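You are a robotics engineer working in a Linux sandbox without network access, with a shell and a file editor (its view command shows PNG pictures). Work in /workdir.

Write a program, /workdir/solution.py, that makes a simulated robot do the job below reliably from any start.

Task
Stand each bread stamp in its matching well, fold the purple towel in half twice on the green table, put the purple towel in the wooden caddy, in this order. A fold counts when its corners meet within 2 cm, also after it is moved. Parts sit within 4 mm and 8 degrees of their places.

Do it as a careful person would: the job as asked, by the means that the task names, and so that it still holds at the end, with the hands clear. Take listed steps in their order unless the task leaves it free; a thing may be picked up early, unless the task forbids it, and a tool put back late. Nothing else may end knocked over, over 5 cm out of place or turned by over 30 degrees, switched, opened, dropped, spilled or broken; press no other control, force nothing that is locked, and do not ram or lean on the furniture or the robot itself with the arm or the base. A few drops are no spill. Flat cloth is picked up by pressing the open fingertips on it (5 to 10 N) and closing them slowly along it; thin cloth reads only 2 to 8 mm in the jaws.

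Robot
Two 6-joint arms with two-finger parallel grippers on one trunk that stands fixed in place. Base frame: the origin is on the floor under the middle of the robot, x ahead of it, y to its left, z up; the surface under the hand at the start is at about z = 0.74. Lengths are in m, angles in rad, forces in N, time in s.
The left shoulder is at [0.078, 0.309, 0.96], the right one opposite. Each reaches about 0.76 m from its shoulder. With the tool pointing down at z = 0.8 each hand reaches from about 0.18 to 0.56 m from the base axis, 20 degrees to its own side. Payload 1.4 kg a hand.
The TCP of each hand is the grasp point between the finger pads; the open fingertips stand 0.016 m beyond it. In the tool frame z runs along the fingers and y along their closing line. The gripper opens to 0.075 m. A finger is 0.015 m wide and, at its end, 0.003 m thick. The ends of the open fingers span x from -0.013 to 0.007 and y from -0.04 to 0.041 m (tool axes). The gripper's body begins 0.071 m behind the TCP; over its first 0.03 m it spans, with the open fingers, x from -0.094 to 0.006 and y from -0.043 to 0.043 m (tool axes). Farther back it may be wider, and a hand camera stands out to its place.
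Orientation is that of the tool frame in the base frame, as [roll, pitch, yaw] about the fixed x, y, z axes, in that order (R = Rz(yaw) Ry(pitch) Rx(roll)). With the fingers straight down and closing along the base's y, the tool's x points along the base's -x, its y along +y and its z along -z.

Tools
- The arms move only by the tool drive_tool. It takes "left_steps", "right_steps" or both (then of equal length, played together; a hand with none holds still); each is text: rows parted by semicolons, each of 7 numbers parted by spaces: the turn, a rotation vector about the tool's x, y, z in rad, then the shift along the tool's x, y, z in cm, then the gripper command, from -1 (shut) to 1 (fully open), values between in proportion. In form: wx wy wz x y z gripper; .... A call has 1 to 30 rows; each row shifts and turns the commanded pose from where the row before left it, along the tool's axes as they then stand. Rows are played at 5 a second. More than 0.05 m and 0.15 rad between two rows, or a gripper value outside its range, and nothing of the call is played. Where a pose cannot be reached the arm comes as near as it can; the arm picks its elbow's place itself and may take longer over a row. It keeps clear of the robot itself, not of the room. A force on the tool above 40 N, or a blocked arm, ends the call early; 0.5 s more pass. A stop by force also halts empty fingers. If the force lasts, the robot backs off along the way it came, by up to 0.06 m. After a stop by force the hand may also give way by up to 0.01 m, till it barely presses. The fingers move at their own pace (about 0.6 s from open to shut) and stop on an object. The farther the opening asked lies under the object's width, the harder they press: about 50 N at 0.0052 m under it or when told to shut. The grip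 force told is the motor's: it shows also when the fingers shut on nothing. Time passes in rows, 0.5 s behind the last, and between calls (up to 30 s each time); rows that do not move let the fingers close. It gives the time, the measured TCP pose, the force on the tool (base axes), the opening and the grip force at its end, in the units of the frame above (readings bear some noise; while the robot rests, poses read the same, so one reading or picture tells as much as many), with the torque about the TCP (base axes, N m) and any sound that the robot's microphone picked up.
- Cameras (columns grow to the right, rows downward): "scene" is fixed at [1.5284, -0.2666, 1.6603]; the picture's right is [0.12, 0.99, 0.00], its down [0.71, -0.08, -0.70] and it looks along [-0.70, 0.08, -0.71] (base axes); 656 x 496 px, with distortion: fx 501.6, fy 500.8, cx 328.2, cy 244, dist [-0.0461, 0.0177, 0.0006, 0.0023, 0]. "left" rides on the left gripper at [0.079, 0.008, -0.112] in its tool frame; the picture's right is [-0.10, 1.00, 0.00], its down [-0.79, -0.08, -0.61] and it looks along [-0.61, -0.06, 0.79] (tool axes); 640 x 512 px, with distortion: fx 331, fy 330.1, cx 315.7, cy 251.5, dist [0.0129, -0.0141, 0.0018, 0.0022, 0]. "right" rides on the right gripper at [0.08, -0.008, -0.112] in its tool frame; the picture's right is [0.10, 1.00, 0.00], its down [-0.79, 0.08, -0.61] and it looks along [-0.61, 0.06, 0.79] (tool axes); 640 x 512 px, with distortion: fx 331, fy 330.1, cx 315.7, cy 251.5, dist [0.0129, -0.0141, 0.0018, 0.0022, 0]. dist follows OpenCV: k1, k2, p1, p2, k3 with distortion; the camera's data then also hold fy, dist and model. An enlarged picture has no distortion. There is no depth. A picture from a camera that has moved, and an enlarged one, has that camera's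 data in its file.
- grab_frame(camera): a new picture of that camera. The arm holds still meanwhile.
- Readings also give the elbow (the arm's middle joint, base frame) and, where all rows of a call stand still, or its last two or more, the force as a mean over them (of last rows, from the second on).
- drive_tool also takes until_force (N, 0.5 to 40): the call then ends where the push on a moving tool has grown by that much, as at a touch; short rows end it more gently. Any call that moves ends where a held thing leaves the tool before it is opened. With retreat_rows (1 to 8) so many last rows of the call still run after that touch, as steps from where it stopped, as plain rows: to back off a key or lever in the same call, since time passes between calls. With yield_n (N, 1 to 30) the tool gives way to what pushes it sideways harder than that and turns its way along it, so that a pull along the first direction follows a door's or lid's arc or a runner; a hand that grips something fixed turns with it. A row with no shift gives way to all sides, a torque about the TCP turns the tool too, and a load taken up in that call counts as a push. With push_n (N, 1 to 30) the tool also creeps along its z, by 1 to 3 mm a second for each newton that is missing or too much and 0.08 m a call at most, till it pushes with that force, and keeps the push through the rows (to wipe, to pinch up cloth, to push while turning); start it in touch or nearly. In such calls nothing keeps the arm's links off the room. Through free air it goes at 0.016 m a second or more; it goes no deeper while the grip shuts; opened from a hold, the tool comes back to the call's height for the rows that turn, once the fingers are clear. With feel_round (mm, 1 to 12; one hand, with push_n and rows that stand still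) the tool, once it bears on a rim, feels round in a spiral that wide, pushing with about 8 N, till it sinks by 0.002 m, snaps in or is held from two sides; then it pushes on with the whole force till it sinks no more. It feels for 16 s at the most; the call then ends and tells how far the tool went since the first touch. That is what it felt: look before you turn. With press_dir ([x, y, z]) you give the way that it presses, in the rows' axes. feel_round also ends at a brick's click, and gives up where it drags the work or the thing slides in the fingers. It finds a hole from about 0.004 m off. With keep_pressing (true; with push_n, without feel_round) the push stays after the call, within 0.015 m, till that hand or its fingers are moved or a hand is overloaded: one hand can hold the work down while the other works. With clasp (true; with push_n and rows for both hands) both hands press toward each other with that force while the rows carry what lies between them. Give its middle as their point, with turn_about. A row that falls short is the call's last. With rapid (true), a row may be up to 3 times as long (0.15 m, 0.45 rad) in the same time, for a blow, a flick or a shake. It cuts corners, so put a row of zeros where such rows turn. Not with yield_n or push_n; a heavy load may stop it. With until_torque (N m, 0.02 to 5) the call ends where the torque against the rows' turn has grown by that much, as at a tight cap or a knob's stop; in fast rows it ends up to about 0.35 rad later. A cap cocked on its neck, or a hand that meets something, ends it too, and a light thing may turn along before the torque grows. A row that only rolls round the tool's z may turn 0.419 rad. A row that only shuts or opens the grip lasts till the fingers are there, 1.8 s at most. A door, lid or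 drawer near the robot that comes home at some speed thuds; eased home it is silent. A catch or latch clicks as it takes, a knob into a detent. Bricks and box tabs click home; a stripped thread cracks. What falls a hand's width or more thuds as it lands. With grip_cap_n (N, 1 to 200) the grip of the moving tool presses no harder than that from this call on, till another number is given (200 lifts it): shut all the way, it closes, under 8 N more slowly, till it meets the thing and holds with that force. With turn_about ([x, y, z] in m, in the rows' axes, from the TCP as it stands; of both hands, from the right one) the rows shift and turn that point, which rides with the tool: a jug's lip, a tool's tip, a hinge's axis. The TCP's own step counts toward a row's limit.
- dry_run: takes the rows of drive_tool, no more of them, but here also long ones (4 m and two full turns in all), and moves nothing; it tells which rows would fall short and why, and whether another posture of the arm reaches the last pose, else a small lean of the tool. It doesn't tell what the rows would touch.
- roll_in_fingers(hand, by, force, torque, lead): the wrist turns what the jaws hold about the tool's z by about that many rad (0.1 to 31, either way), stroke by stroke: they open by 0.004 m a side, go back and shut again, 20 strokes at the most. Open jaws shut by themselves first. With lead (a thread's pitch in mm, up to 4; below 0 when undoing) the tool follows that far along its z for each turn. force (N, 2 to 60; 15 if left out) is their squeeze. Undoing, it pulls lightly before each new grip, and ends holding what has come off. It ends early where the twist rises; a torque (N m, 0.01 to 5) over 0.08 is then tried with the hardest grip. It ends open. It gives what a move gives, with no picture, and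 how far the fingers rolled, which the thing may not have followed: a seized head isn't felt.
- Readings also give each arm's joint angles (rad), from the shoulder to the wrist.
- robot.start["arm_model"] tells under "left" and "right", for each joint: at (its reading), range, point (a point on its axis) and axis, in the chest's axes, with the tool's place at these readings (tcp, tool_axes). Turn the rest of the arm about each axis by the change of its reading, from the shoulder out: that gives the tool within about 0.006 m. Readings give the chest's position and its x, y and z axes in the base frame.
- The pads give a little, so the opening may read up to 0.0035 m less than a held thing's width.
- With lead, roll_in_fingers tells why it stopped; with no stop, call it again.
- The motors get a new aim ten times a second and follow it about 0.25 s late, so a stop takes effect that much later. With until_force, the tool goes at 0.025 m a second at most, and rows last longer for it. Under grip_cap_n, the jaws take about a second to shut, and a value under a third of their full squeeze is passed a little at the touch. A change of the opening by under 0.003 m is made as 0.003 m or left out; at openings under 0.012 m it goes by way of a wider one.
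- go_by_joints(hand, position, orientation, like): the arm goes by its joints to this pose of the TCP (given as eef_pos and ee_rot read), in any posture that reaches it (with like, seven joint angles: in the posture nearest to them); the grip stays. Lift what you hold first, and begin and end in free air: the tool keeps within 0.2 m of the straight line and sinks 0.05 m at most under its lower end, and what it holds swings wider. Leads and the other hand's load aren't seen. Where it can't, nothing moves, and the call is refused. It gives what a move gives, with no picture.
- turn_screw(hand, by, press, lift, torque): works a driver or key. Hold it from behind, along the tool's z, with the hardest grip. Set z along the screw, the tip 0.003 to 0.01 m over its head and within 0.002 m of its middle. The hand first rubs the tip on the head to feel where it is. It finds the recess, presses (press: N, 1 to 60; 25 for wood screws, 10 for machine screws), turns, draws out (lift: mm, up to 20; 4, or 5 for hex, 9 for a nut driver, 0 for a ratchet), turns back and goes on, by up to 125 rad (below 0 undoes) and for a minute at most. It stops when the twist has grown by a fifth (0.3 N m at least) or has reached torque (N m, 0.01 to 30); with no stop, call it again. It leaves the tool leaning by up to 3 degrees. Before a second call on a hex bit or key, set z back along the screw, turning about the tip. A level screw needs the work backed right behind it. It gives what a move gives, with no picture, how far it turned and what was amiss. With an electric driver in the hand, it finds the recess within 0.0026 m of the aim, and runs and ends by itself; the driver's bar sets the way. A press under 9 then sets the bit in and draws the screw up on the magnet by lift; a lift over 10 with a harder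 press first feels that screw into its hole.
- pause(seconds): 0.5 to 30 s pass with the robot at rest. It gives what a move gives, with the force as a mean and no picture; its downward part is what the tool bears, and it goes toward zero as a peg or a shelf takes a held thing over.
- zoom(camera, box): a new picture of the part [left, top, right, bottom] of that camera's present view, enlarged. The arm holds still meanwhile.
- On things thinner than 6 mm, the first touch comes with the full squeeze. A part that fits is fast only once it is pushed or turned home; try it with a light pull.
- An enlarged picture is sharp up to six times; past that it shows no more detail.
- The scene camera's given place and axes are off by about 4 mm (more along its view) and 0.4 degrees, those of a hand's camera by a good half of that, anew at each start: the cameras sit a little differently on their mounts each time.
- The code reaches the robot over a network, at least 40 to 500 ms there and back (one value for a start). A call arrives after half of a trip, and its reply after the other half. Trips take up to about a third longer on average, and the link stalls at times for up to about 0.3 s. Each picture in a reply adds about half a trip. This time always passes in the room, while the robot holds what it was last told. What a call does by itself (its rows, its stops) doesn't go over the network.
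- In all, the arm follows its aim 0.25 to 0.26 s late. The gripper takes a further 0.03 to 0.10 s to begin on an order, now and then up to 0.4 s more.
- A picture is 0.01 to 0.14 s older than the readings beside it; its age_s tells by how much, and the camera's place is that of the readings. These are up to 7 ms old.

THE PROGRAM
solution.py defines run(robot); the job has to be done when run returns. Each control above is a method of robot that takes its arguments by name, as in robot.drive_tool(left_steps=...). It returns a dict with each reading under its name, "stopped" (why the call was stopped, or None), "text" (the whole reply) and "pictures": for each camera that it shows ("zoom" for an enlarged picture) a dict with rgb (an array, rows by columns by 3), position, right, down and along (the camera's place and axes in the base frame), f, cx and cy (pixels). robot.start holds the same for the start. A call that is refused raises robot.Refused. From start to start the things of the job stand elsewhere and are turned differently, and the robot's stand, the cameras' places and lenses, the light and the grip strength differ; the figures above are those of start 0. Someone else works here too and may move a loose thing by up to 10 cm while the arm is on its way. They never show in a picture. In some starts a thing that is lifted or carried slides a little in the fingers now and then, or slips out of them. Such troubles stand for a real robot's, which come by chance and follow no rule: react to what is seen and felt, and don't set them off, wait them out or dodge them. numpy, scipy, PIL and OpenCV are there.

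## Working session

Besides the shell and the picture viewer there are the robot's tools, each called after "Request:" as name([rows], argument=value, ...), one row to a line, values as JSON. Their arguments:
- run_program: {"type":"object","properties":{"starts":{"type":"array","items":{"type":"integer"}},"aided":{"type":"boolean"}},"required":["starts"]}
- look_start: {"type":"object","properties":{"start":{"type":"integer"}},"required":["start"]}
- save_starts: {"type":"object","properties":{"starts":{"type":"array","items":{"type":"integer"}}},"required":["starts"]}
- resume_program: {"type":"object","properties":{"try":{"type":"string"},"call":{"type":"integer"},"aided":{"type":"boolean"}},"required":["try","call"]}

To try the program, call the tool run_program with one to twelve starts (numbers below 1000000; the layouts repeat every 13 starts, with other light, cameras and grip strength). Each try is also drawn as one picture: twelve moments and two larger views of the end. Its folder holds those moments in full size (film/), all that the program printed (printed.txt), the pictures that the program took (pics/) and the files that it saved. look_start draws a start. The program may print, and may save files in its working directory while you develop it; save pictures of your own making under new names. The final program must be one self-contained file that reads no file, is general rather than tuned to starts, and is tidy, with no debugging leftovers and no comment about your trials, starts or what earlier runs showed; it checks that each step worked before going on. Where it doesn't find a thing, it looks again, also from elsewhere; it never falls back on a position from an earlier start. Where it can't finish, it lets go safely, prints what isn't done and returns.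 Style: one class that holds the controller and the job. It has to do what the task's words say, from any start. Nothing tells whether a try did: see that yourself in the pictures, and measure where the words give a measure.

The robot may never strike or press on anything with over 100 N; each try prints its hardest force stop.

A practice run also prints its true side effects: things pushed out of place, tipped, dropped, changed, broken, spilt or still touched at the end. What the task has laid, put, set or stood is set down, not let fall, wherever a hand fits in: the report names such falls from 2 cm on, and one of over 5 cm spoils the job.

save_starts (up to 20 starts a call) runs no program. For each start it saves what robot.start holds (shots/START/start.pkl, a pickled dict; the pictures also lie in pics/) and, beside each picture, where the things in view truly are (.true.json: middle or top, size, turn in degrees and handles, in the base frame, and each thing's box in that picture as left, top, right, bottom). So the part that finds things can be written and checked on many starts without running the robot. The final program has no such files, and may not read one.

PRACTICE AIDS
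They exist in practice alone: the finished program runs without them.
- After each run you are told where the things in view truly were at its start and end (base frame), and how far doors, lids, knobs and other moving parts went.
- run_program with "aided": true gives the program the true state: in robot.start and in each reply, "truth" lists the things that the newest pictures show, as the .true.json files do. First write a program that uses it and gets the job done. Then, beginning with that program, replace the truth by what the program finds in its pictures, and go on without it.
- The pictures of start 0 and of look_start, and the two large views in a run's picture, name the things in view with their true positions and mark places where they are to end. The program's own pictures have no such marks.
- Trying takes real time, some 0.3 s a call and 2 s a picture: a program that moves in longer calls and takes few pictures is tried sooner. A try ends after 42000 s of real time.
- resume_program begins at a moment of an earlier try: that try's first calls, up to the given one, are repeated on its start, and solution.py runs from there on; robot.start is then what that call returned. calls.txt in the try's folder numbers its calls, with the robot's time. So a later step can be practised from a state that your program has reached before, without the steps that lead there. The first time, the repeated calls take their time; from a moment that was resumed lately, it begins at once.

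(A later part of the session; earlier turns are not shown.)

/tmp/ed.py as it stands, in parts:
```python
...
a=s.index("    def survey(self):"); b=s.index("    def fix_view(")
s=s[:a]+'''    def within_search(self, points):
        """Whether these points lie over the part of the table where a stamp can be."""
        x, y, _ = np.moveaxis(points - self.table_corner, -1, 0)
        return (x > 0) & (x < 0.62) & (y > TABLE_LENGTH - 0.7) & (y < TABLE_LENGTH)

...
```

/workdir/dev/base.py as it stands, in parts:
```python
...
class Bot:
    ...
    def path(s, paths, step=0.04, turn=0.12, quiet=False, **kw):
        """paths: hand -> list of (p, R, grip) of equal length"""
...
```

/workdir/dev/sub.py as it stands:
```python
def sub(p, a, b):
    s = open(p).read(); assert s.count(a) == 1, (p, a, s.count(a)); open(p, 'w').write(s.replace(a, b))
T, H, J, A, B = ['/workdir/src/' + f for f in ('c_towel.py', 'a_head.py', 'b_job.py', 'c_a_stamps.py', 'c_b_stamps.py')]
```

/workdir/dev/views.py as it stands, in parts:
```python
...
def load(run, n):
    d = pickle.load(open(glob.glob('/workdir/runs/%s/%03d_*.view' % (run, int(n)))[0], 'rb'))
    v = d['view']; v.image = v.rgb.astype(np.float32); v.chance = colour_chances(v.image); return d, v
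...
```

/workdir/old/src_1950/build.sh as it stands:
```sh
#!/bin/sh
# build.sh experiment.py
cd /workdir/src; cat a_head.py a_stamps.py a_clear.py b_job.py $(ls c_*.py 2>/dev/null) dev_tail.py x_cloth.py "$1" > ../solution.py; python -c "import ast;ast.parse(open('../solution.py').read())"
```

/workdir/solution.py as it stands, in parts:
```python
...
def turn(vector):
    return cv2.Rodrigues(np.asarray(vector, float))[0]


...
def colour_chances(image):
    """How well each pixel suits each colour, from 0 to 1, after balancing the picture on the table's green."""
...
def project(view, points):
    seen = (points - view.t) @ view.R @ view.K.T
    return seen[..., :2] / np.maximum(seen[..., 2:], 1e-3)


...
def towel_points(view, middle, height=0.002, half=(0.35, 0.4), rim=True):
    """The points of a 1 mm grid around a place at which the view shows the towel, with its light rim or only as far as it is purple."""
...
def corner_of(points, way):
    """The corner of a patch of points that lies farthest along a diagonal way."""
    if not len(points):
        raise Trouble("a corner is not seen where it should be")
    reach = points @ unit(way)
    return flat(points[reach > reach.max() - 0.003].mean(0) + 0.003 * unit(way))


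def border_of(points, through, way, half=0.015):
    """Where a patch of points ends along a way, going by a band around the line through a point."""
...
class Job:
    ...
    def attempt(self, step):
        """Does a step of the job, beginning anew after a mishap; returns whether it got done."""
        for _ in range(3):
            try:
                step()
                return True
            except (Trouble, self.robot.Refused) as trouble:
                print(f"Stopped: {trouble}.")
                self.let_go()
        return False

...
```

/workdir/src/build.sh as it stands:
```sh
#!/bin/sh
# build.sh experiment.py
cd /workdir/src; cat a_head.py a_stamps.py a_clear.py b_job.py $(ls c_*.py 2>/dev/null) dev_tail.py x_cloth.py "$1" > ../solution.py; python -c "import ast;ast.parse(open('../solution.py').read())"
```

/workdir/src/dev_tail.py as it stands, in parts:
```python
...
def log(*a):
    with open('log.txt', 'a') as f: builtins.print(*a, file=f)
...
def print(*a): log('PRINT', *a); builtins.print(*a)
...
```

```bash
cd /workdir; cat src/c_b_stamps.py src/release.py src/e90.py src/u.sh
```

```text
    # ---- handling the stamps

    def follow_caddy(self, scene):
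        """Follows the caddy, and the stamps in it, to where a view from the scene camera shows it; returns how far that is."""
        old, moved, seated = self.caddy, Record(**vars(self.caddy)), self.seated()
        shift, score = best_shift(scene, moved, 60, seated)
        if score > 1.2 * best_shift(scene, moved, 2, seated)[1]:
            moved.t = on_level(scene, project(scene, moved.t) + shift, TABLE_Z)
        fit = align_flat([scene], moved, others=seated)
        self.note(caddy_share=fit.share, moved=moved.t - self.caddy.t, shift=shift, score=score)
        if fit.share < 0.35:
            self.find_caddy()
        elif np.linalg.norm(moved.t - old.t) > 0.002:
            self.caddy = moved
        self.stamps.update({stamp.kind: self.in_its_well(stamp.kind) for stamp in seated})
        return np.linalg.norm(self.caddy.t - old.t)

    def in_its_well(self, kind):
        return stamp_body(kind, np.eye(3), self.well(kind))

    def seated(self):
        return [stamp for stamp in self.stamps.values() if self.in_well(stamp)]

    def within_search(self, points):
        """Whether these points lie over the part of the table where a stamp can be."""
        x, y, _ = np.moveaxis(points - self.table_corner, -1, 0)
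        return (x > 0) & (x < 0.62) & (y > TABLE_LENGTH - 0.7) & (y < TABLE_LENGTH)

    def survey(self):
        """Finds the caddy, the board and every stamp; while one is missing, it looks from more sides and at what may be it."""
        self.park(LEFT)
        views = [self.scene_view(placed(self.caddy, np.array([0.04, 0.17, 0.03])), 0.78)]
        self.follow_caddy(views[0])
        self.board = board_body(*find_rectangle(views[0], (BOARD, WHITE, WOOD), (0.16, 0.04), TABLE_Z + 0.01, [self.caddy]))
        align_flat(views, self.board, others=[self.caddy])
        seated, self.stamps, doubtful = self.seated(), {}, []
        for beside, swerve, least in ((0.15, 1.2, 0.3), (0.15, -0.6, 0.3), (0.3, 0.4, 0.25), (0.05, 1.2, 0.2), (0.2, 0, 0.13)):
            point = max(doubtful, key=lambda stamp: stamp.score).t if doubtful else placed(self.caddy, beside * Y)
            with suppress(Trouble):
                views.append(self.look_at(LEFT, flat(point) + 0.03 * Z, 0.36, 0.4, swerve=swerve))
                self.fix_view(views[-1], seated)
            doubtful = self.pick_out(views, least)
            if len(self.stamps) == len(WELLS):
                break

    def pick_out(self, views, least):
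        """Notes the missing stamps that the views show in their wells, or elsewhere with this score; returns the doubtful finds."""
        for view in views:
            view.chance[:WOOD] *= self.within_search(on_level(view, np.indices(view.image.shape[1::-1], float).T, TABLE_Z + 0.03))
        doubtful = []
        for kind in (RED, BLUE, GREEN, WHITE, YELLOW):
            if kind not in self.stamps:
                at_home, others = self.in_its_well(kind), [*self.bodies(), beyond_body(self.table_corner)]
                score, stamp = score_stamp(views, at_home, others, (3, 2)), find_stamp(views, kind, others, self.within_search)
                self.note(kind=kind, score=stamp.score, seated=score, off=at_home.t - self.well(kind))
                if score > max(0.09, 0.4 * stamp.score) and self.in_well(at_home):
                    self.stamps[kind] = self.in_its_well(kind)
                elif stamp.score > least:
                    let_rest(views, stamp, others)
                    self.stamps[kind] = stamp
                elif stamp.score > 0.06:
                    doubtful.append(stamp)
        return doubtful

    def fix_view(self, view, others=()):
        """Corrects the camera of a hand's picture by the caddy; returns whether that is seen well enough."""
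        axes, origin = view.R, view.t
        fit = align_camera(view, self.caddy, 12, (0.015, 0.003), others)
        self.note(caddy=fit.share, count=fit.count, values=fit.values)
        if fit.share < 0.4 or fit.count < 100:
            view.R, view.t = axes, origin
        return view.t is not origin

    def go(self, *steps, pace=0.035):
        self.lead({LEFT: steps}, pace)

    def settle(self, step, back, within):
        """Brings the tool to a step from a little way back, till it truly rests there.

        The soft joints stop short by their friction, but alike each time that they come the same way.
        """
        for tries in range(4):
            self.go(step._replace(position=step.position + back, rows=2), step, pace=0.015)
            (position, axes), goal = self.pose(LEFT), self.goal[LEFT]
            miss = (position - goal.position) * [1, 1, 0.4]
            if tries > 1 and np.linalg.norm(miss) > 0.01:
                raise Trouble("something is in the left hand's way")
            if tries == 3 or np.linalg.norm(miss) + 0.05 * np.linalg.norm(turn_between(axes, goal.axes)) < within:
                return
            self.trim[LEFT] = self.trim[LEFT] + (0.9 - 0.15 * tries) * (self.joints(LEFT, *goal[:2]) - self.joints(LEFT, position, axes)).clip(-0.04, 0.04)

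    def raised(self, step, rise, hand=LEFT):
        """The step moved up, and toward the shoulder as far as the arm's reach asks for."""
        inward = unit(flat(shoulder(hand)) - flat(step.position))
        positions = step.position + rise * (Z + np.arange(0, 2, 0.1)[:, None] * inward)
        return step._replace(position=positions[(self.room(hand, positions, step.axes) > 0.02).argmax()])

    def travel(self, hand, end):
        """Leads a hand, with the stamp that it may hold, to a step by the lowest way that keeps clear."""
        self.trim[hand], start = np.zeros(6), self.goal[hand]
        end = end._replace(opening=start.opening if end.opening is None else end.opening, push=0.0)
        bodies, routes = self.bodies(self.held and self.held.kind), []
        for top in min(start.position[2], end.position[2]) + np.arange(0.01, 0.2, 0.02):
            up, down = (self.raised(step, max(0, top - step.position[2]), hand) for step in (start, end))
            corners = [start, up, *self.sweep(hand, up, down), end]
            poses = [between(*pair, part) for pair in zip(corners, corners[1:]) for part in np.linspace(0, 1, 7)[1:]]
            positions, axes = np.array([pose.position for pose in poses]), np.array([pose.axes for pose in poses])
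            gap = hand_gaps(positions, axes, end.opening if self.held is None else self.width(hand), bodies)
            if self.held:
                gap = np.minimum(gap, gaps(positions[:, None] + stamp_points(self.held) @ axes.transpose(0, 2, 1), bodies).min(1))
            away = np.minimum(*(np.linalg.norm(positions - step.position, axis=1) for step in (start, end)))
            lack = (np.minimum(0.014, 0.3 * away) - gap).max() + 10 * max(0, -self.room(hand, positions, axes).min())
            routes.append((max(lack, 0) + 0.001 * top, corners))
            if lack <= 0:
                break
        self.note(routes=len(routes), lack=lack)
        self.lead({hand: min(routes, key=lambda route: route[0])[1][1:]}, 0.028 if self.held else 0.04)

    def see_held(self, view):
        """Notes how the stamp sits in the hand, if a picture shows that well enough; returns it as it hangs in the room."""
        pose, others, fits = self.pose(LEFT), self.bodies(self.held.kind), []
        for swing, slide in product((0, 0.2, -0.2, 0.45, -0.45), (0, 0.008, -0.008, 0.017)):
            stamp = carried(self.held, HAND, (pose[0], pose[1] @ turn(swing * Y)))
            stamp.t = stamp.t - slide * stamp.R[:, 2]
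            fit = align_stamp([view], stamp, others, (10, 5, 3, 2), 0.002, 0.1)
            fits.append((fit.share * (fit.count > 25) - 0.1 * abs(swing) - 3 * abs(slide), stamp))
            if fits[0][0] > 0.4:
                break
        stamp = max([(0.2, carried(self.held, HAND, pose)), *fits], key=lambda fit: fit[0])[1]
        self.note(held=max(fit[0] for fit in fits), first=fits[0][0], count=fit.count)
        if self.width(LEFT) < 0.012:
            raise Trouble(f"the {STAMP_NAMES[stamp.kind]} stamp has left the hand")
        self.held = carried(stamp, pose, HAND)
        return stamp

    def take(self, stamp, grasp):
        """Looks at a stamp from close by, grips it where it is now and lifts it."""
        step, others, failed = grasp.step, self.bodies(stamp.kind), self.failed_grasps[stamp.kind]
        failed.append(step.axes)
        self.travel(LEFT, step._replace(position=step.position + HOVER * backing(step.axes)))
        view, seen = self.hand_view(LEFT), stamp_body(stamp.kind, stamp.R, stamp.t)
        seen.t = seen.t + view.R[:, :2] @ best_shift(view, seen, 20, others)[0] / view.K[0, 0] * np.linalg.norm(seen.t - view.t)
        fit = align_stamp([view], seen, others, (6, 4, 2), 0.002, [0.01, 0.01, 0.05])
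        self.note(seen=fit.share, count=fit.count, shift=seen.t - stamp.t, way=seen.R[:, 2], novel=novelty([view], seen, others))
        if fit.share < 0.35 / len(failed) or seen.R[:, 2] @ stamp.R[:, 2] < 0.97 or novelty([view], seen, others) < 0.1:
            raise Trouble(f"the {STAMP_NAMES[stamp.kind]} stamp is not where it was")
        self.stamps[stamp.kind] = seen
        spin = turn(np.cross(stamp.R[:, 2], seen.R[:, 2]))
        position, axes = seen.t + spin @ (step.position - stamp.t), spin @ step.axes
        self.settle(Step(position + 0.012 * backing(axes), axes), 0.03 * backing(axes), 0.003)
        self.go(Step(position - 0.002 * Z))
        self.held = carried(seen, self.pose(LEFT), HAND)
        self.held.t[1] -= placed(self.held, grasp.along * Z)[1]
        self.go(Step(opening=0.0), Step(rows=1))
        if self.width(LEFT) < 0.012:
            self.held = None
            raise Trouble(f"the fingers missed the {STAMP_NAMES[stamp.kind]} stamp")
        self.trim[LEFT] = np.zeros(6)
        self.go(self.raised(self.goal[LEFT], 0.035), pace=0.018)
        failed.pop()

    def put(self, goals, upright, opening):
        """Carries the stamp over one of the goals, aims it there by the hand's picture and sets it down."""
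        stamp = self.see_held(self.hand_view(LEFT)) if upright else carried(self.held, HAND, self.pose(LEFT))
        placings = self.placings(stamp, Step(*self.pose(LEFT), opening), goals, upright)
        if not placings:
            raise Trouble(f"the {STAMP_NAMES[stamp.kind]} stamp sits badly in the hand")
        step, goal, into_well = placings[0].step, placings[0].goal, covers(self.caddy, placings[0].goal)
        rise = 0.023 if into_well else 0.008
        self.travel(LEFT, self.raised(step, rise + 0.012))
        for _ in range(4):
            position, axes = self.pose(LEFT)
            if upright:
                view, up = self.hand_view(LEFT), Z
                stamp = self.see_held(view)
                if into_well:
                    goal, up = self.see_well(view, stamp)
                spin = turn(np.cross(stamp.R[:, 2], up))
                step = Step(goal + spin @ (position - stamp.t), spin @ axes)
                self.note(fix=step.position + rise * Z - position, spin=turn_between(axes, step.axes))
            self.settle(step._replace(position=step.position + rise * Z), 0.02 * Z, 0.0013 if into_well else 0.004)
            if np.linalg.norm(turn_between(axes, step.axes)) < 0.12:
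                self.go(Step(step.position + 0.004 * Z), Step(step.position - 0.004 * Z), pace=0.008)
                self.note(over=self.pose(LEFT)[0] - step.position)
                if self.pose(LEFT)[0][2] < step.position[2] + 0.007:
                    return self.release(opening)
                self.trim[LEFT] = np.zeros(6)
                self.go(self.raised(step, rise + 0.015))
        raise Trouble(f"the {STAMP_NAMES[stamp.kind]} stamp does not go down at its place")

    def see_well(self, view, stamp):
        """The bottom of a stamp's well and the way up from it, as seen from the hand that holds the stamp."""
        fixed = Record(**vars(view))
        if not self.fix_view(fixed, [stamp, *self.bodies(stamp.kind)[1:]]):
            raise Trouble("the caddy is not where it was")
        caddy = carried(self.caddy, (fixed.t, fixed.R), (view.t, view.R))
        return placed(caddy, WELLS[stamp.kind]), caddy.R[:, 2]

    def release(self, opening):
        """Lets go of the stamp, backs off and checks that it stays as it was set."""
        stamp, (position, axes) = carried(self.held, HAND, self.pose(LEFT)), self.goal[LEFT][:2]
        kind, into_well = stamp.kind, np.linalg.norm(stamp.t - self.well(stamp.kind)) < 0.015
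        self.stamps[kind], self.held = self.in_its_well(kind) if into_well else stamp, None
        self.go(Step(opening=opening), Step(position + 0.03 * backing(axes)), Step(position + HOVER * backing(axes)), pace=0.018)
        view, stamp, others = self.hand_view(LEFT), Record(**vars(self.stamps[kind])), self.bodies(kind)
        if into_well:
            self.fix_view(view, self.bodies()[1:])
        fit = align_stamp([view], stamp, others, (10, 5, 3, 2), 0.002, 0.05)
        self.note(left=fit.share, count=fit.count, values=fit.values, well=stamp.t - self.well(kind))
        if fit.share < 0.35 or into_well and not self.in_well(stamp):
            raise Trouble(f"the {STAMP_NAMES[kind]} stamp did not stay as it was set")
        if not into_well:
            let_rest([view], stamp, others)
            self.stamps[kind] = stamp

    def set_stamp_down(self):
        """Puts a stamp that the left hand may still hold on the table, if need be right where it is."""
        for upright in (True, False):
            if self.held and self.width(LEFT) > 0.012:
                with suppress(Trouble):
                    self.put(self.free_spots(self.held.kind), upright, 0.06)
        if self.held and self.width(LEFT) > 0.012:
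            height = stamp_points(carried(self.held, HAND, self.pose(LEFT)))[:, 2].min() - TABLE_Z
            with suppress(Trouble):
                self.drive({LEFT: [Step(self.goal[LEFT].position - height * Z)]}, until_force=8)
        self.held = None

    def clear_hand(self, hand):
        """Opens a hand as far as it takes to let go, and lifts it clear."""
        self.trim[hand], step = np.zeros(6), self.goal[hand]
        steps = [Step(opening=max(step.opening, min(FULL_OPENING, self.width(hand) + 0.018)))]
        if step.position[2] < TABLE_Z + 0.12:
            step = self.raised(step._replace(position=step.position - 0.025 * step.axes[:, 2], opening=None, push=0.0), 0.025, hand)
            steps += [step, self.raised(step, max(0, TABLE_Z + 0.19 - step.position[2]), hand)]
        with suppress(Trouble):
            self.drive({hand: steps}, 0.025)

    def stand_stamps(self):
        """Brings every stamp into its well, and looks at all of them again after a mishap and at the end."""
        for _ in range(4):
            try:
                self.survey()
                if len(self.seated()) == len(WELLS):
                    return self.park(LEFT)
                for _ in range(12):
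                    waiting = [stamp for stamp in self.stamps.values() if not self.in_well(stamp)]
                    if waiting:
                        move = self.next_move(waiting)
                        self.take(move.stamp, move.grasp)
                        self.put(move.goals, move.upright, move.grasp.step.opening)
            except Trouble as trouble:
                print(f"Looking again: {trouble}.")
            self.set_stamp_down()
            self.clear_hand(LEFT)
        raise Trouble("not every stamp stands in its well")
"""Builds the final solution.py: the sources without the development lines."""
import re, ast, glob, os
os.chdir('/workdir/src')
text = ''.join(open(f).read() for f in ['a_head.py', 'a_stamps.py', 'a_clear.py', 'b_job.py'] + sorted(glob.glob('c_*.py')))
lines = [l for l in text.split('\n') if not re.match(r'\s*self\.(note|show|raw|peek)\(|\s*self\.fit_log', l)]
text = '\n'.join(lines).rstrip('\n') + '\n\n\ndef run(robot):\n    Job(robot).run()\n'
ast.parse(text)
assert not re.search(r"\bP\[|\.note\(|\.raw\(|\.show\(|log\(\'", text)
open('../solution.py', 'w').write(text)
print(len(text.split('\n')), 'lines')
class Lite(Job):
    def __init__(s, robot): super().__init__(Spy(robot))
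    save, load, note = Dev.save, Dev.load, Dev.note
    def drive(s, *a, **k):
        r = super().drive(*a, **k)
        if s.overview is not None: s.save()
        return r
    def raw(s, *a, **k): pass
    peek = raw
    show = Dev.show
    def attempt(s, step):
        log('=====', step.__name__, s.robot.n, 't', s.reading['clock'], 'real', round(time.time() - T0)); return super().attempt(step)
    def hand_view(s, hand): return keep(s, super().hand_view(hand), hand)
    def scene_view(s, *a): return keep(s, super().scene_view(*a), 'scene')
    def take(s, stamp, grasp):
        log('TAKE #%d' % s.robot.n, stamp.kind, 'cost %.2f' % grasp.cost, grasp.along, desc(grasp.step.axes)); super().take(stamp, grasp)
    def calibrate(s):
        super().calibrate(); log('CAL', s.caddy.t, heading(s.caddy.R[:, 0]), s.table_corner, 'chi', (s.fit_log.fun[39:] ** 2).mean().round(2))
def run(robot):
    j = Lite(robot); j.run(); log('real', time.time() - T0)
# compact log of the last N unaided runs
cd /workdir; date; for d in $(ls -dtr runs/* | tail -${1:-1}); do echo "== ${d#runs/} takes $(grep -c TAKE $d/log.txt) $(grep '^real' $d/log.txt | cut -c1-10) $(grep 'cant' $d/log.txt | grep -o 'now .*' | tr '\n' ' ' | cut -c1-150)"; grep 'up \[\|bite\|jut\|TEXT.*stopped' $d/log.txt | sed 's/  */ /g; s/ lean.*//; s/ note //; s/tail.*drawn/drawn/; s/miss.*angle/angle/; s/stops so far.*stopped/stopped/; s/; the comm.*//; s/ (the read.*//' | cut -c1-110 | head -14; grep -A30 Traceback $d/printed.txt | grep -v '\^\|~~' | cut -c1-160 | tail -3; done
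```

```bash
cd /workdir; ls runs/206_start1070 | head -50; grep -n 'bite\|short\|length\|rough' runs/206_start1070/log.txt | cut -c1-220; cat dev/vv.py; cat dev/ends.py
```

```text
002_scene.view
003_scene.view
004_right.view
005_state.pkl
006_right.view
007_state.pkl
008_right.view
009_state.pkl
010_right.view
011_state.pkl
012_left.view
013_state.pkl
014_left.view
015_state.pkl
016_left.view
017_state.pkl
018_left.view
019_state.pkl
020_scene.view
021_scene.view
022_state.pkl
023_scene.view
024_state.pkl
025_left.view
026_state.pkl
027_left.view
028_state.pkl
029_state.pkl
030_state.pkl
031_state.pkl
032_left.view
033_state.pkl
034_left.view
035_state.pkl
036_state.pkl
037_state.pkl
038_state.pkl
039_state.pkl
040_left.view
041_state.pkl
042_left.view
043_state.pkl
044_state.pkl
045_state.pkl
046_state.pkl
047_left.view
048_state.pkl
049_left.view
050_state.pkl
051_state.pkl
74:===== fold_lengthwise 102 t 185.4 real 678
91:  note #125 rough [ 0.3808 -0.4618  0.74  ] side [ 0.2868 -0.4259  0.74  ] hem [ 0.3601 -0.4538  0.74  ] edge [ 0.3601 -0.5292  0.74  ]
92:  note #125 length 0.465 breadth 0.1567 angle -0.0442 short 0.0929 aside 0.0093
98:  note #134 rough [ 0.377  -0.5555  0.74  ] side [ 0.286  -0.5159  0.74  ] hem [ 0.3582 -0.5455  0.74  ] edge [ 0.3582 -0.5289  0.74  ]
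99:  note #134 length 0.465 breadth 0.1558 angle -0.0047 short 0.0009 aside 0.0056
100:  note #138 rough [ 0.377  -0.5555  0.74  ] side [ 0.286  -0.5159  0.74  ] hem [ 0.3581 -0.5455  0.74  ] edge [ 0.3581 -0.529   0.74  ]
103:  note #145 bite 0.0166 aside 0.0731 tail [ 0.2931 -0.0841  0.74  ] drawn -0.014 w 0.0025
106:  note #150 length 0.2454 breadth 0.1728 miss [-0.0333 -0.1422  0.    ] angle 1.7462
110:  note #156 length 0.2321 breadth 0.1637 miss [ 0.0044 -0.0185  0.    ] angle -0.1412
111:  note #159 rough [ 0.3061 -0.0943  0.74  ] side [ 0.3588 -0.1806  0.74  ] hem [ 0.3078 -0.1323  0.74  ] edge [ 0.2719 -0.1323  0.74  ]
112:  note #159 length 0.2319 breadth 0.1638 angle -0.1417 short 0.0534 aside 0.035
119:  note #169 rough [ 0.258  -0.0643  0.74  ] side [ 0.303  -0.1531  0.74  ] hem [ 0.2533 -0.1007  0.74  ] edge [ 0.2717 -0.1007  0.74  ]
120:  note #169 length 0.2297 breadth 0.1624 angle -0.0548 short -0.001 aside 0.005
124:  note #181 length 0.2304 breadth 0.1621 miss [-0.0085  0.0001  0.    ] angle -0.0205 jut [-0.0127 -0.0124]
"""python dev/vv.py cols scale run,n,n run,n : saved views"""
import sys, glob, pickle, numpy as np, cv2
cols, scale, tiles = int(sys.argv[1]), float(sys.argv[2]), []
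for a in sys.argv[3:]:
    run, *ns = a.split(',')
    for n in ns:
        im = pickle.load(open(glob.glob('/workdir/runs/%s*/%03d_*.view' % (run, int(n)))[0], 'rb'))['view'].rgb
        im = cv2.resize(im, (int(640 * scale), int(512 * scale)), interpolation=cv2.INTER_AREA).copy(); cv2.putText(im, run[-4:] + ' ' + n, (4, 16), 0, 0.5, (255, 255, 0)); tiles.append(im)
while len(tiles) % cols: tiles.append(tiles[0] * 0)
cv2.imwrite('/workdir/v/a.png', np.vstack([np.hstack(tiles[i:i + cols]) for i in range(0, len(tiles), cols)])[..., ::-1])
"""python dev/ends.py '<pasted corners>' : spread of four corners"""
import sys, numpy as np
for a in sys.argv[1:]:
    C = np.array(eval(a)); print(np.round(1000 * np.linalg.norm(C[:, None] - C[None], axis=2).max(), 1), (1000 * (C[:0:-1] - C[0])).round().astype(int).tolist())
```

```bash
cd /workdir/dev; ls ../runs/206_start1070/*.view | sed 's/.*\///' | tail -22 | tr '\n' ' '; python vv.py 2 1.2 206_start1070,136,141,145,149; for r in ../runs/206_* ../runs/195_* ../runs/193_*; do echo $r $(grep bite $r/log.txt | sed 's/.*bite/bite/' | tr -s ' '); done
```

```text
112_right.view 117_left.view 118_right.view 122_scene.view 123_scene.view 125_right.view 132_scene.view 134_right.view 136_right.view 138_right.view 145_right.view 149_scene.view 150_scene.view 156_scene.view 157_scene.view 159_left.view 167_scene.view 169_left.view 170_scene.view 181_scene.view 183_scene.view 185_left.view ../runs/206_start1067 bite 0.0168 aside 0.0737 tail [ 0.29 -0.089 0.74 ] drawn -0.002 w 0.0027
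../runs/206_start1068 bite 0.0153 aside 0.0738 tail [ 0.2899 -0.0869 0.74 ] drawn 0.0 w 0.0025
../runs/206_start1069 bite 0.0166 aside 0.07 tail [ 0.3401 -0.0407 0.74 ] drawn -0.0 w 0.0024
../runs/206_start1070 bite 0.0166 aside 0.0731 tail [ 0.2931 -0.0841 0.74 ] drawn -0.014 w 0.0025
../runs/206_start1071 bite 0.0146 aside 0.0717 tail [ 0.3414 -0.0359 0.74 ] drawn -0.0 w 0.0025
../runs/206_start1072 bite 0.0208 aside 0.0727 tail [ 0.291 -0.1443 0.74 ] drawn 0.0 w 0.0024
../runs/195_start1054 bite 0.0159 aside 0.0723 tail [ 0.2884 -0.0859 0.74 ] drawn -0.002 w 0.0023
../runs/195_start1055 bite 0.0153 aside 0.0713 tail [ 0.2882 -0.084 0.74 ] drawn -0.001 w 0.0025
../runs/195_start1056 bite 0.0156 aside 0.0732 tail [ 0.3383 -0.0404 0.74 ] drawn -0.001 w 0.0025
../runs/195_start1057
../runs/195_start1058 bite 0.0155 aside 0.073 tail [ 0.3427 -0.0393 0.74 ] drawn -0.0 w 0.0025
../runs/195_start1059 bite 0.0179 aside 0.0737 tail [ 0.2951 -0.139 0.74 ] drawn -0.001 w 0.0027
../runs/193_start1047 bite 0.0155 aside 0.0766 tail [ 0.2894 -0.0894 0.74 ] drawn 0.001 w 0.0027
../runs/193_start1048 bite 0.0176 aside 0.0741 tail [ 0.2865 -0.089 0.74 ] drawn -0.003 w 0.0026
../runs/193_start1049
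../runs/193_start1050 bite 0.015 aside 0.073 tail [ 0.341 -0.0839 0.74 ] drawn -0.004 w 0.0027
../runs/193_start1051 bite 0.0148 aside 0.0733 tail [ 0.3392 -0.0859 0.74 ] drawn -0.003 w 0.0026
../runs/193_start1052 bite 0.0143 aside 0.0706 tail [ 0.2877 -0.1352 0.74 ] drawn -0.002 w 0.0024Traceback (most recent call last):
  File "/workdir/dev/vv.py", line 7, in <module>
    im = pickle.load(open(glob.glob('/workdir/runs/%s*/%03d_*.view' % (run, int(n)))[0], 'rb'))['view'].rgb
                          ~~~~~~~~~~~~~~~~~~~~~~~~~~~~~~~~~~~~~~~~~~~~~~~~~~~~~~~~~~^^^
IndexError: list index out of range
```

```bash
cd /workdir/dev; python vv.py 2 1.3 206_start1070,132,136,145,149
```

```text
(no output)
```

View /workdir/v/a.png

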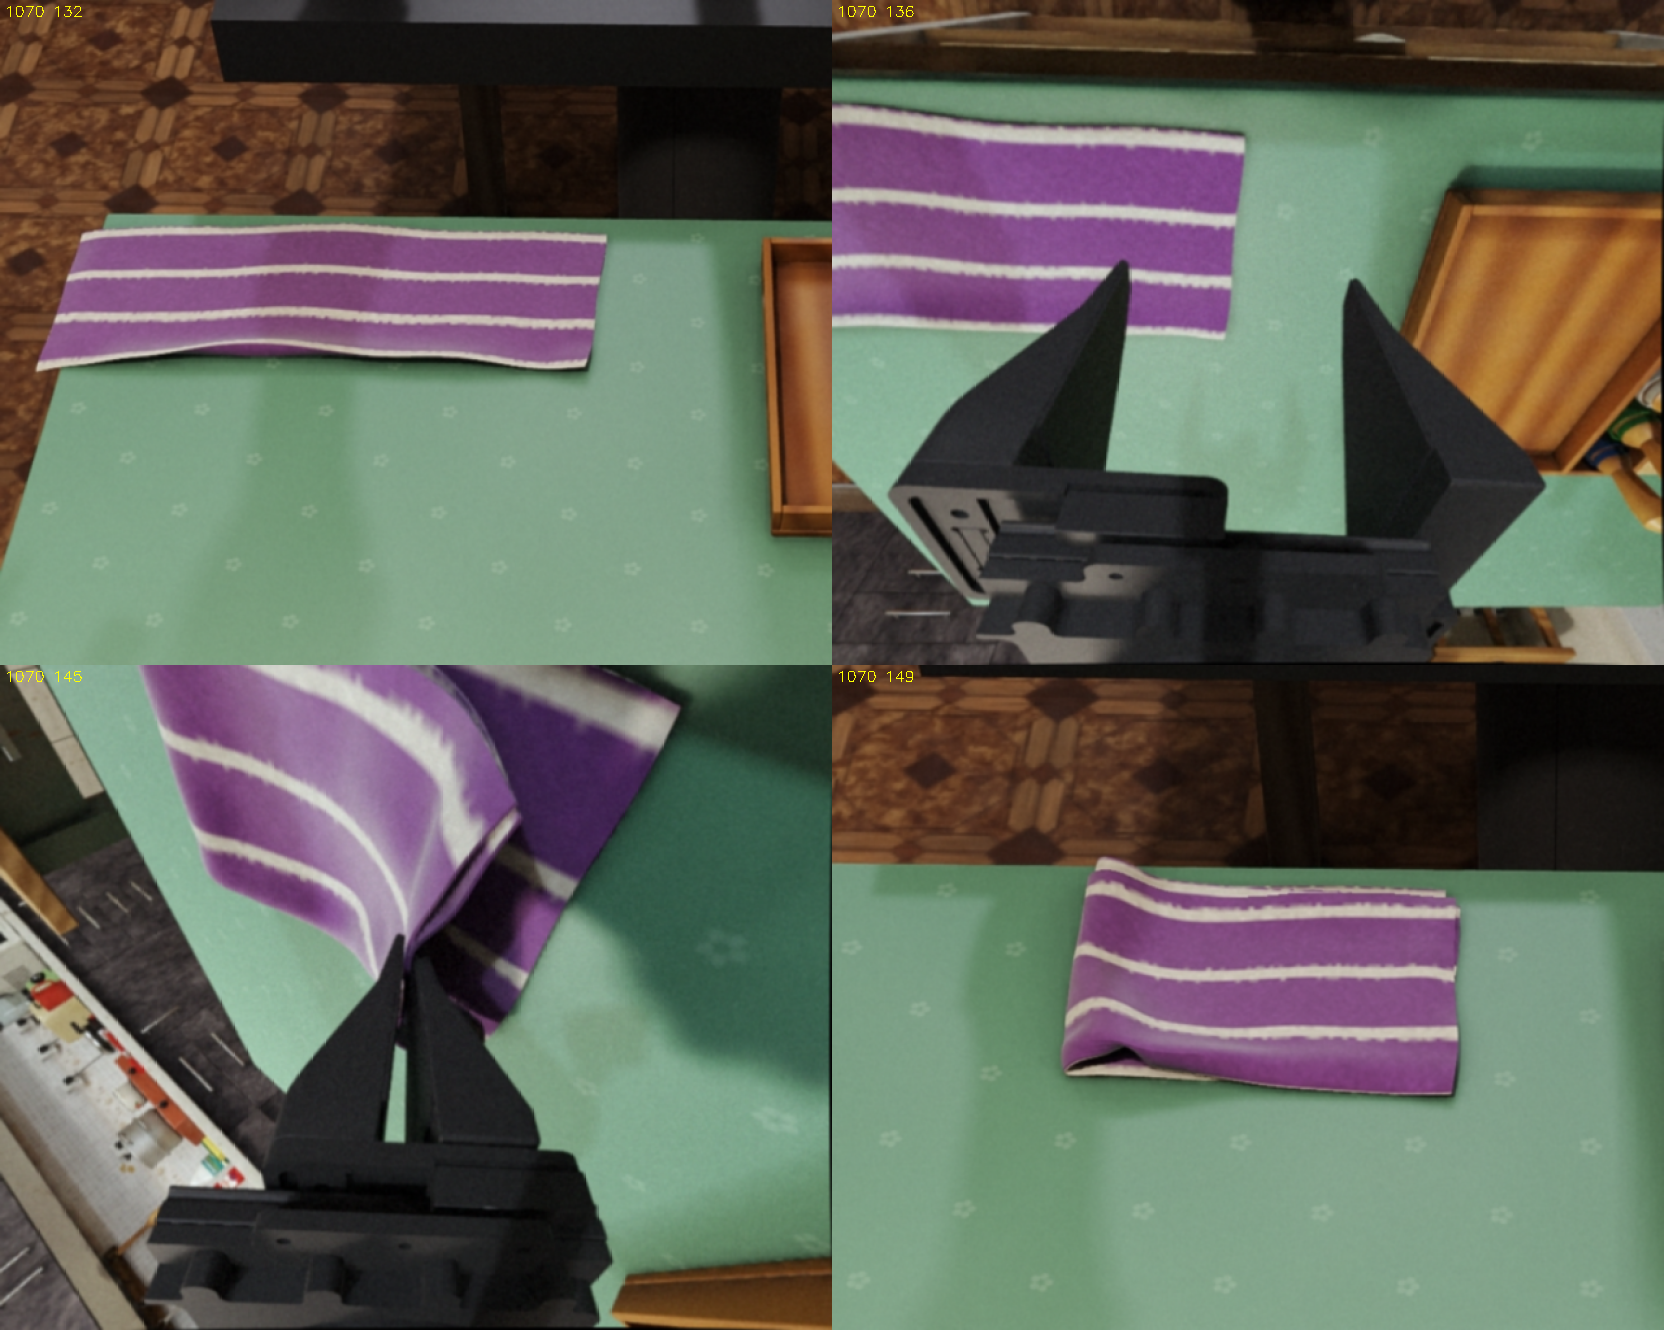

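```bash
cd /workdir/dev; sed -n 1,137p ../src/dev_tail.py | grep -n 'def keep' -A14; cat > tail2.py <<'EOF'
import sys, glob, pickle, re, numpy as np, cv2
sys.path.insert(0, '/workdir')
import solution as S
from solution import *
def load(d, n):
    v = pickle.load(open(glob.glob('%s/%03d_*.view' % (d, n))[0], 'rb'))['view']
    v.image = cv2.GaussianBlur(v.rgb.astype(np.float32), (0, 0), 0.7); v.chance = colour_chances(v.image); return v
tiles = []
for d in sorted(sum([glob.glob('../runs/%s_*' % r) for r in sys.argv[1:]], [])):
    t = open(d + '/log.txt').read()
    m = re.search(r'#(\d+) bite (\S+) aside (\S+) tail \[([^\]]*)\] drawn (\S+)', t)
    if not m: continue
    n, tail, drawn = int(m[1]), np.array(m[4].split(), float), float(m[5])
    ang = float(re.findall(r'angle (\S+) short', t[:m.start()])[-1])
    along = turn(-ang * Z) @ Y; across = np.cross(along, Z)
    v = load(d, n)
    pts = towel_points(v, tail + 0.03 * across, 0.002, (0.06, 0.05))
    c = corner_of(pts, along - across)
    try:
        side = border_of(pts, tail - 0.014 * along + drawn * along, -across, 0.008)
    except Trouble: side = tail * np.nan
    print(d[-13:], 'drawn', drawn, 'corner along %.4f across %.4f' % ((c - tail) @ along, (c - tail) @ across), 'side %.4f' % ((side - tail) @ across))
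    im = v.rgb.copy()
    for p, col in ((tail, (255, 0, 0)), (c, (255, 255, 0))):
        cv2.circle(im, tuple(project(v, p + 0.002 * Z).astype(int)), 4, col, 1)
    im = cv2.resize(im[:340, 200:], (440, 340)); cv2.putText(im, d[-4:], (4, 16), 0, 0.5, (255, 255, 0)); tiles.append(im)
while len(tiles) % 4: tiles.append(tiles[0] * 0)
cv2.imwrite('/workdir/v/a.png', np.vstack([np.hstack(tiles[i:i + 4]) for i in range(0, len(tiles), 4)])[..., ::-1])
EOF
python tail2.py 206 195 193
```

```text
74:def keep(s, view, tag):
75-    v = Record(**{k: x for k, x in vars(view).items() if k not in ('chance', 'image')}, rgb=np.uint8(view.image.clip(0, 255).round()))
76-    pickle.dump(dict(view=v, truth=dict(s.robot.truth), off=getattr(s, 'off', None), caddy=s.caddy, board=s.board, stamps=s.stamps, held=s.held, pose=s.pose(LEFT), corner=s.table_corner), open('%03d_%s.view' % (s.robot.n, tag), 'wb'))
77-    return view
78-Dev.hand_view = lambda s, hand: keep(s, Job.hand_view(s, hand), hand)
79-Dev.scene_view = lambda s, *a: keep(s, Job.scene_view(s, *a), 'scene')
80-def _survey(s):
81-    Job.survey(s); b = s.robot.truth['stamp board']
82-    log('SURVEY board', ((s.board.t - b['centre'] - s.off) * 1000).round(1), np.degrees(heading(s.board.R[:, 0])).round(1), b['yaw'] - 90)
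83-    for st in s.stamps.values(): report(s, 'found', st)
84-    s.save()
85-Dev.survey = _survey
86-def _see_held(s, view, *a):
87-    st = Job.see_held(s, view, *a); report(s, 'held', st); return st
88-Dev.see_held = _see_held
193_start1047 drawn 0.001 corner along 0.0016 across 0.0007 side 0.0009
193_start1048 drawn -0.003 corner along -0.0029 across 0.0024 side 0.0009
193_start1050 drawn -0.004 corner along -0.0026 across 0.0001 side 0.0001
193_start1051 drawn -0.003 corner along -0.0010 across -0.0008 side -0.0001
193_start1052 drawn -0.002 corner along -0.0002 across 0.0122 side 0.0125
195_start1054 drawn -0.002 corner along -0.0008 across 0.0027 side 0.0009
195_start1055 drawn -0.001 corner along -0.0003 across -0.0009 side -0.0010
195_start1056 drawn -0.001 corner along -0.0007 across 0.0007 side 0.0010
195_start1058 drawn -0.0 corner along 0.0017 across 0.0002 side 0.0010
195_start1059 drawn -0.001 corner along -0.0014 across 0.0019 side 0.0009
206_start1067 drawn -0.002 corner along -0.0005 across 0.0019 side 0.0009
206_start1068 drawn 0.0 corner along -0.0003 across 0.0022 side -0.0000
206_start1069 drawn -0.0 corner along 0.0010 across 0.0002 side 0.0009
206_start1070 drawn -0.014 corner along -0.0129 across -0.0020 side -0.0021
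206_start1071 drawn -0.0 corner along 0.0015 across 0.0007 side 0.0009
206_start1072 drawn 0.0 corner along 0.0010 across 0.0022 side 0.0009
```

View /workdir/v/a.png

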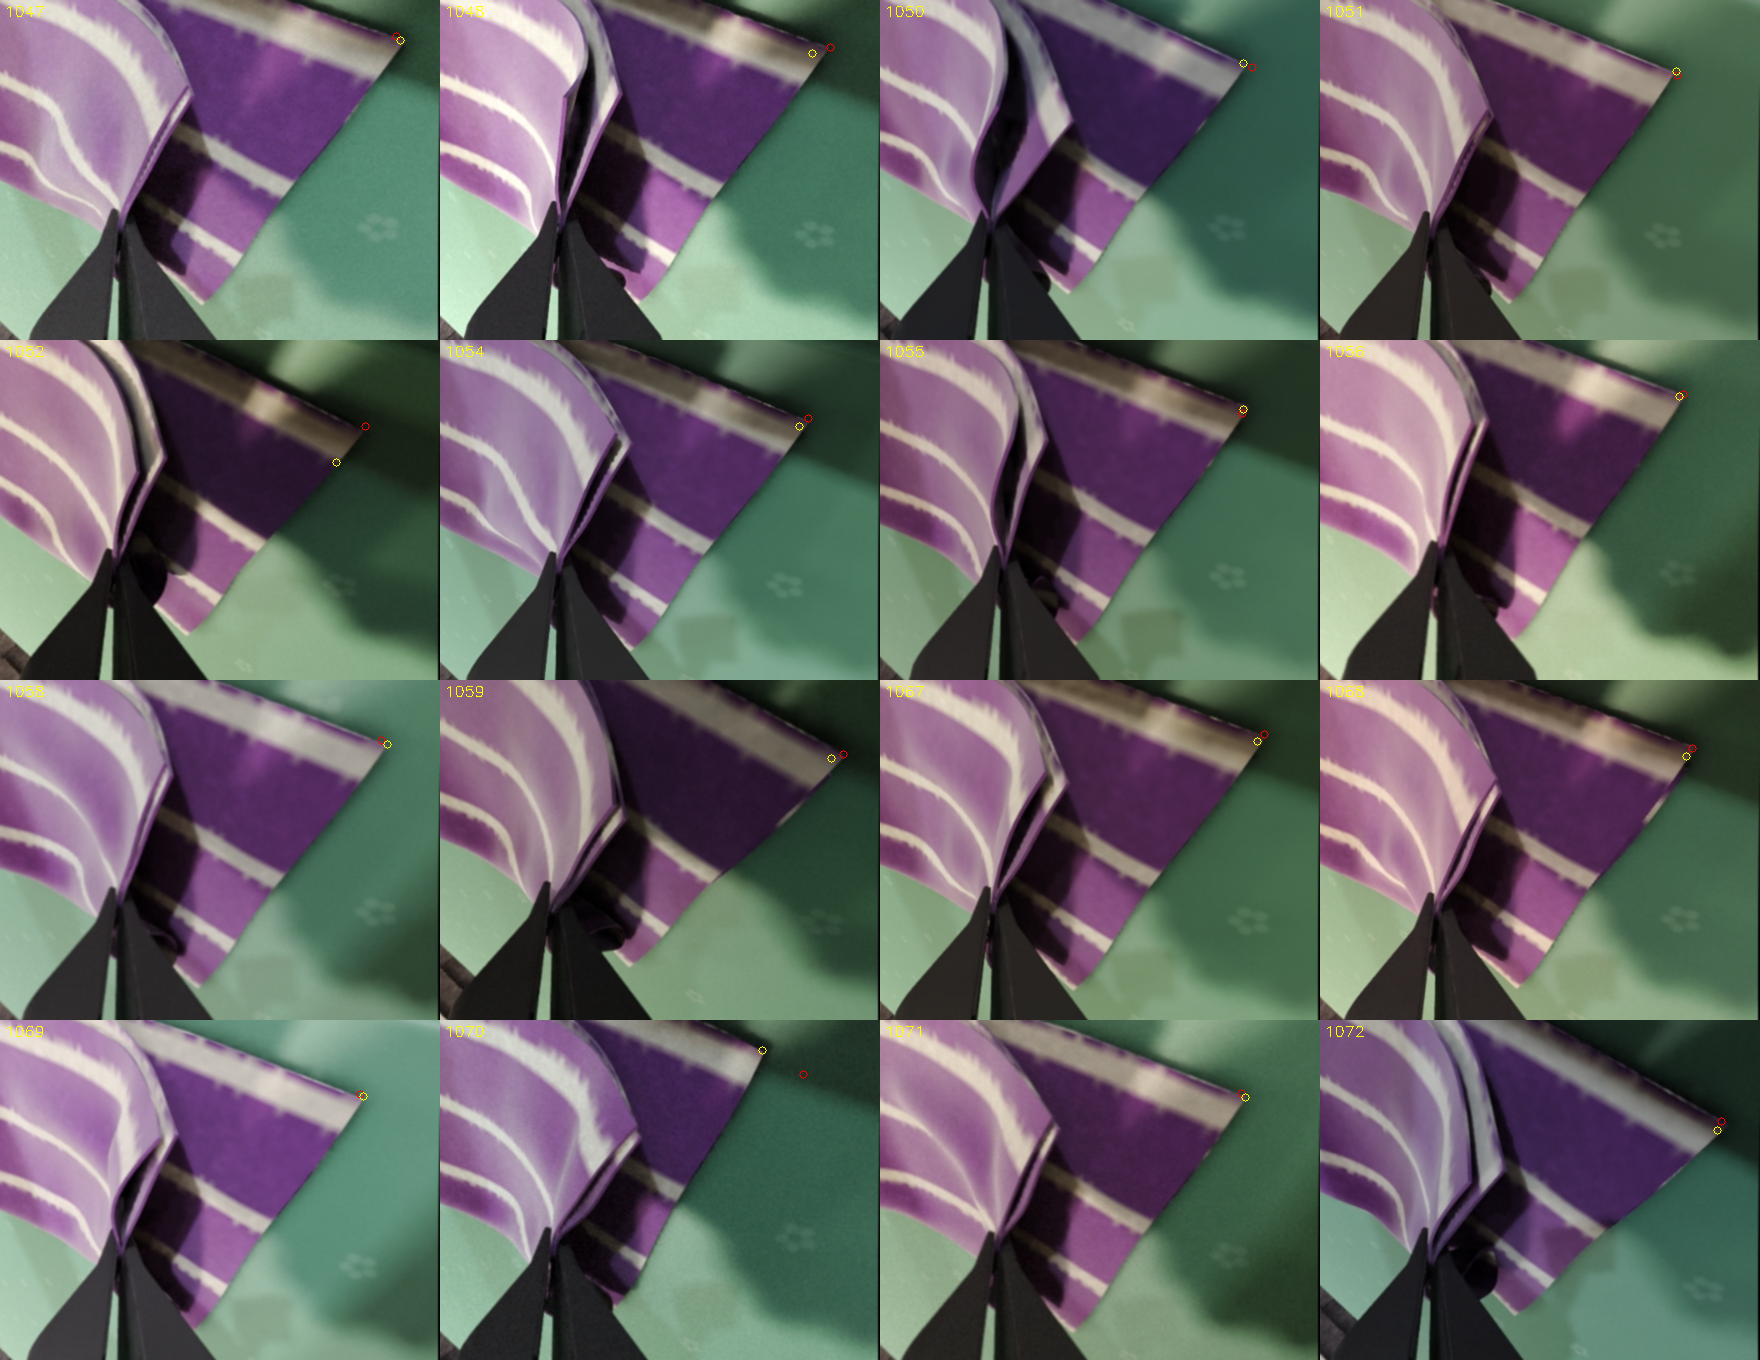

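```bash
cd /workdir; cp solution.py /tmp/e90_build.py; python src/release.py; python -m pyflakes solution.py 2>&1 | head; cat > /tmp/unused.py <<'EOF'
import ast, re, collections
src = open('/workdir/solution.py').read(); tree = ast.parse(src)
words = collections.Counter(re.findall(r'[A-Za-z_]\w*', src))
print('once:', [n.name for n in ast.walk(tree) if isinstance(n, (ast.FunctionDef, ast.ClassDef)) and words[n.name] < 2])
print('consts:', [n.id for s in tree.body if isinstance(s, ast.Assign) for n in ast.walk(s) if isinstance(n, ast.Name) and isinstance(n.ctx, ast.Store) and words[n.id] < 2])
for f in ast.walk(tree):
    if isinstance(f, ast.FunctionDef):
        st = {n.id for n in ast.walk(f) if isinstance(n, ast.Name) and isinstance(n.ctx, ast.Store)} | {a.arg for a in f.args.args}
        ld = {n.id for n in ast.walk(f) if isinstance(n, ast.Name) and isinstance(n.ctx, ast.Load)}
        if st - ld - {'_', 'self'}: print(f.name, st - ld - {'_', 'self'})
attrs = collections.Counter(n.attr for n in ast.walk(tree) if isinstance(n, ast.Attribute) and isinstance(n.ctx, ast.Load))
print('attrs', {n.attr for n in ast.walk(tree) if isinstance(n, ast.Attribute) and isinstance(n.ctx, ast.Store) and not attrs[n.attr]})
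print('fields', {k.arg for n in ast.walk(tree) if isinstance(n, ast.Call) and getattr(n.func, 'id', '') == 'Record' for k in n.keywords if k.arg and not attrs[k.arg]})
print('longest', sorted(len(l) for l in src.split('\n'))[-30:])
EOF
python /tmp/unused.py; grep -n '#' solution.py | cut -c1-200; for r in runs/206_* runs/195_* runs/193_*; do echo $r $(grep -m1 'length.*miss.*angle' $r/log.txt | sed 's/.*length/length/; s/miss.*//' | tr -s ' '); done
```

```text
1740 lines
python3.13: No module named pyflakes
once: ['__init__']
consts: ['GREY']
attrs set()
fields set()
longest [137, 137, 137, 138, 138, 138, 138, 138, 139, 140, 141, 141, 141, 141, 141, 141, 141, 142, 143, 144, 144, 147, 148, 150, 152, 152, 153, 155, 157, 158]
25:JOINT_STIFFNESS = np.array([80, 80, 80, 10, 10, 10])  # N m per rad
30:CHEST_CLEAR = 0.188  # the least x of a wrist in front of the chest
31:HAND = np.zeros(3), np.eye(3)  # the tool's pose in its own frame
33:                   (-0.03, -0.047, 0.017), (-0.04, -0.06, 0.022), (-0.052, -0.094, 0.026), (-0.068, -0.094, 0.027))  # z, least x, thickness
34:FINGER_ENDS = np.array([[0.003, 0.04, 0.016], [0.003, -0.04, 0.016]])  # as a hand's camera sees them, in tool axes
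36:# The five stamps and their wells go by their colours, from the largest to the smallest.
41:COMPARTMENT = 0.138, 0.096  # half the length and the breadth of the towel's place in the caddy
43:HOVER = 0.06  # how far from a stamp the open hand stops to look at it
44:OVERHANG = 0.0175  # how far a hem may jut past the table's edge and still stay level
45:HEM_INSET = {LEFT: 0.043, RIGHT: 0.046}  # how far from its hems the hands take the open towel
46:JAW_CANT = {LEFT: 0, RIGHT: 0.009}  # the slope of the jaws' line at which both fingertips bear alike on the open towel
47:MIDDLE_STRIPE = -0.005  # where the towel's middle stripe runs, across from its middle line
48:PINCHED_STRIPES = np.array([-0.084, -0.035, 0.025, 0.072])  # where the others run, from fingers that have lifted one even ridge
50:# Each colour as a chain of regressions on g = log(green), r = log(red) - g and b = log(blue) - g:
51:# mean and spread of g; mean, slope on g and spread of r; mean, slopes on g and r, spread of b.
67:# A stage of a move: the TCP's pose, the jaws' opening, a downward push in N and the least number of
68:# rows to take for it. What is None stays as it was.
72:# What an arm's readings miss: offsets of its joints, a shift of its base, and a turn and a shift of its camera.
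81:# ---------------------------------------------------------------- geometry and kinematics
174:# ---------------------------------------------------------------- shapes
175:# A body has axes R and an origin t. It consists of cones (x, y, r0, z0, r1, z1, colour) around
176:# its z and of boxes (two corners, colour). Colour -1 marks a surface of no definite colour.
232:# ---------------------------------------------------------------- pictures
495:    top = largest_patch(cv2.morphologyEx(top, cv2.MORPH_OPEN, np.ones((1, 41)), borderValue=0))  # the legs of other furniture may be green too
496:    bare = top & (cv2.dilate(seen[..., 0], np.ones((7, 7))) < 0.5)  # the towel may hang over either edge
568:# ---------------------------------------------------------------- finding the stamps
683:# ---------------------------------------------------------------- keeping clear
729:# ---------------------------------------------------------------- the controller and the job
743:    # ---- moving
793:                if lost and all(row[index].opening for row in rows.values()):  # cloth has only brushed the open fingers
840:    # ---- looking
885:    # ---- calibration
939:            for hand in SIDE:  # pointing down ahead of its shoulder, a hand is within millimetres of where it reads
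956:    # ---- planning the moves of the stamps
980:        jut = (wrists[:, 1] - self.table_corner[1] - TABLE_LENGTH) * (wrists[:, 2] < TABLE_Z + 0.185)  # furniture may stand beside the table
992:        sorts = [(0, 0.066, 0, 0, 0.048, True)]  # cost, place along the stamp and along the fingers, roll about the stamp, opening, firm
1023:        if not upright:  # it should lie well for a firm grasp
1072:    # ---- handling the stamps
1319:    # ---- handling cloth
1356:        aims = {hand: aims[hand] + (self.tip(hand)[2] + 0.001 - aims[hand][2]) * Z for hand in SIDE}  # the push counts from the touch
1384:        positions[-1] += leg * min(0.3, 0.009 / (np.linalg.norm(leg) + 1e-9))  # as far as the soft joints trail
1392:            lack = (end - self.tip(hand)) @ way + 0.002  # the cloth yields before it follows
1399:    # ---- finding the towel
1448:    # ---- folding
1595:                      lower_tip(0.001, -0.022, 0.7, 0.072)]  # any lower, the finger would catch under the table's top
1630:        with suppress(Trouble):  # the scoop can have drawn the strip along
1641:    # ---- stowing
1681:        self.go(over(0.113, -0.02, 0.285), Step(rows=7), pace=0.028)  # till it stops swinging
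1704:    # ---- the job
runs/206_start1067 length 0.2432 breadth 0.1722
runs/206_start1068 length 0.2395 breadth 0.1711
runs/206_start1069 length 0.2418 breadth 0.175
runs/206_start1070 length 0.2454 breadth 0.1728
runs/206_start1071 length 0.2415 breadth 0.175
runs/206_start1072 length 0.2292 breadth 0.1631
runs/195_start1054 length 0.2418 breadth 0.1712
runs/195_start1055 length 0.2311 breadth 0.169
runs/195_start1056 length 0.2409 breadth 0.1719
runs/195_start1057
runs/195_start1058 length 0.2411 breadth 0.1751
runs/195_start1059 length 0.2489 breadth 0.1683
runs/193_start1047 length 0.24 breadth 0.1642
runs/193_start1048 length 0.2389 breadth 0.1689
runs/193_start1049
runs/193_start1050 length 0.2391 breadth 0.1714
runs/193_start1051 length 0.243 breadth 0.1756
runs/193_start1052 length 0.228 breadth 0.167
```

```bash
cd /workdir; cp -r src old/src_0005; python - <<'EOF'
exec(open('/workdir/dev/sub.py').read())
sub(T, "            except (Trouble, self.robot.Refused) as trouble:\n", "            except (Trouble, self.robot.Refused, ValueError) as trouble:  # a fit to a poor picture can raise the last\n")
EOF
sh src/build.sh e90.py; tail -25 solution.py | head -8
```

```text
    for h in SIDE: s.hand_view(h)
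Dev.peek = _peek_both
def _find_towel2(s):
    T = _find_towel(s); s.flat_corners = s.robot.truth['purple towel']['own_corners']; return T
Dev.find_towel = _find_towel2
class Lite(Job):
    def __init__(s, robot): super().__init__(Spy(robot))
    save, load, note = Dev.save, Dev.load, Dev.note
```

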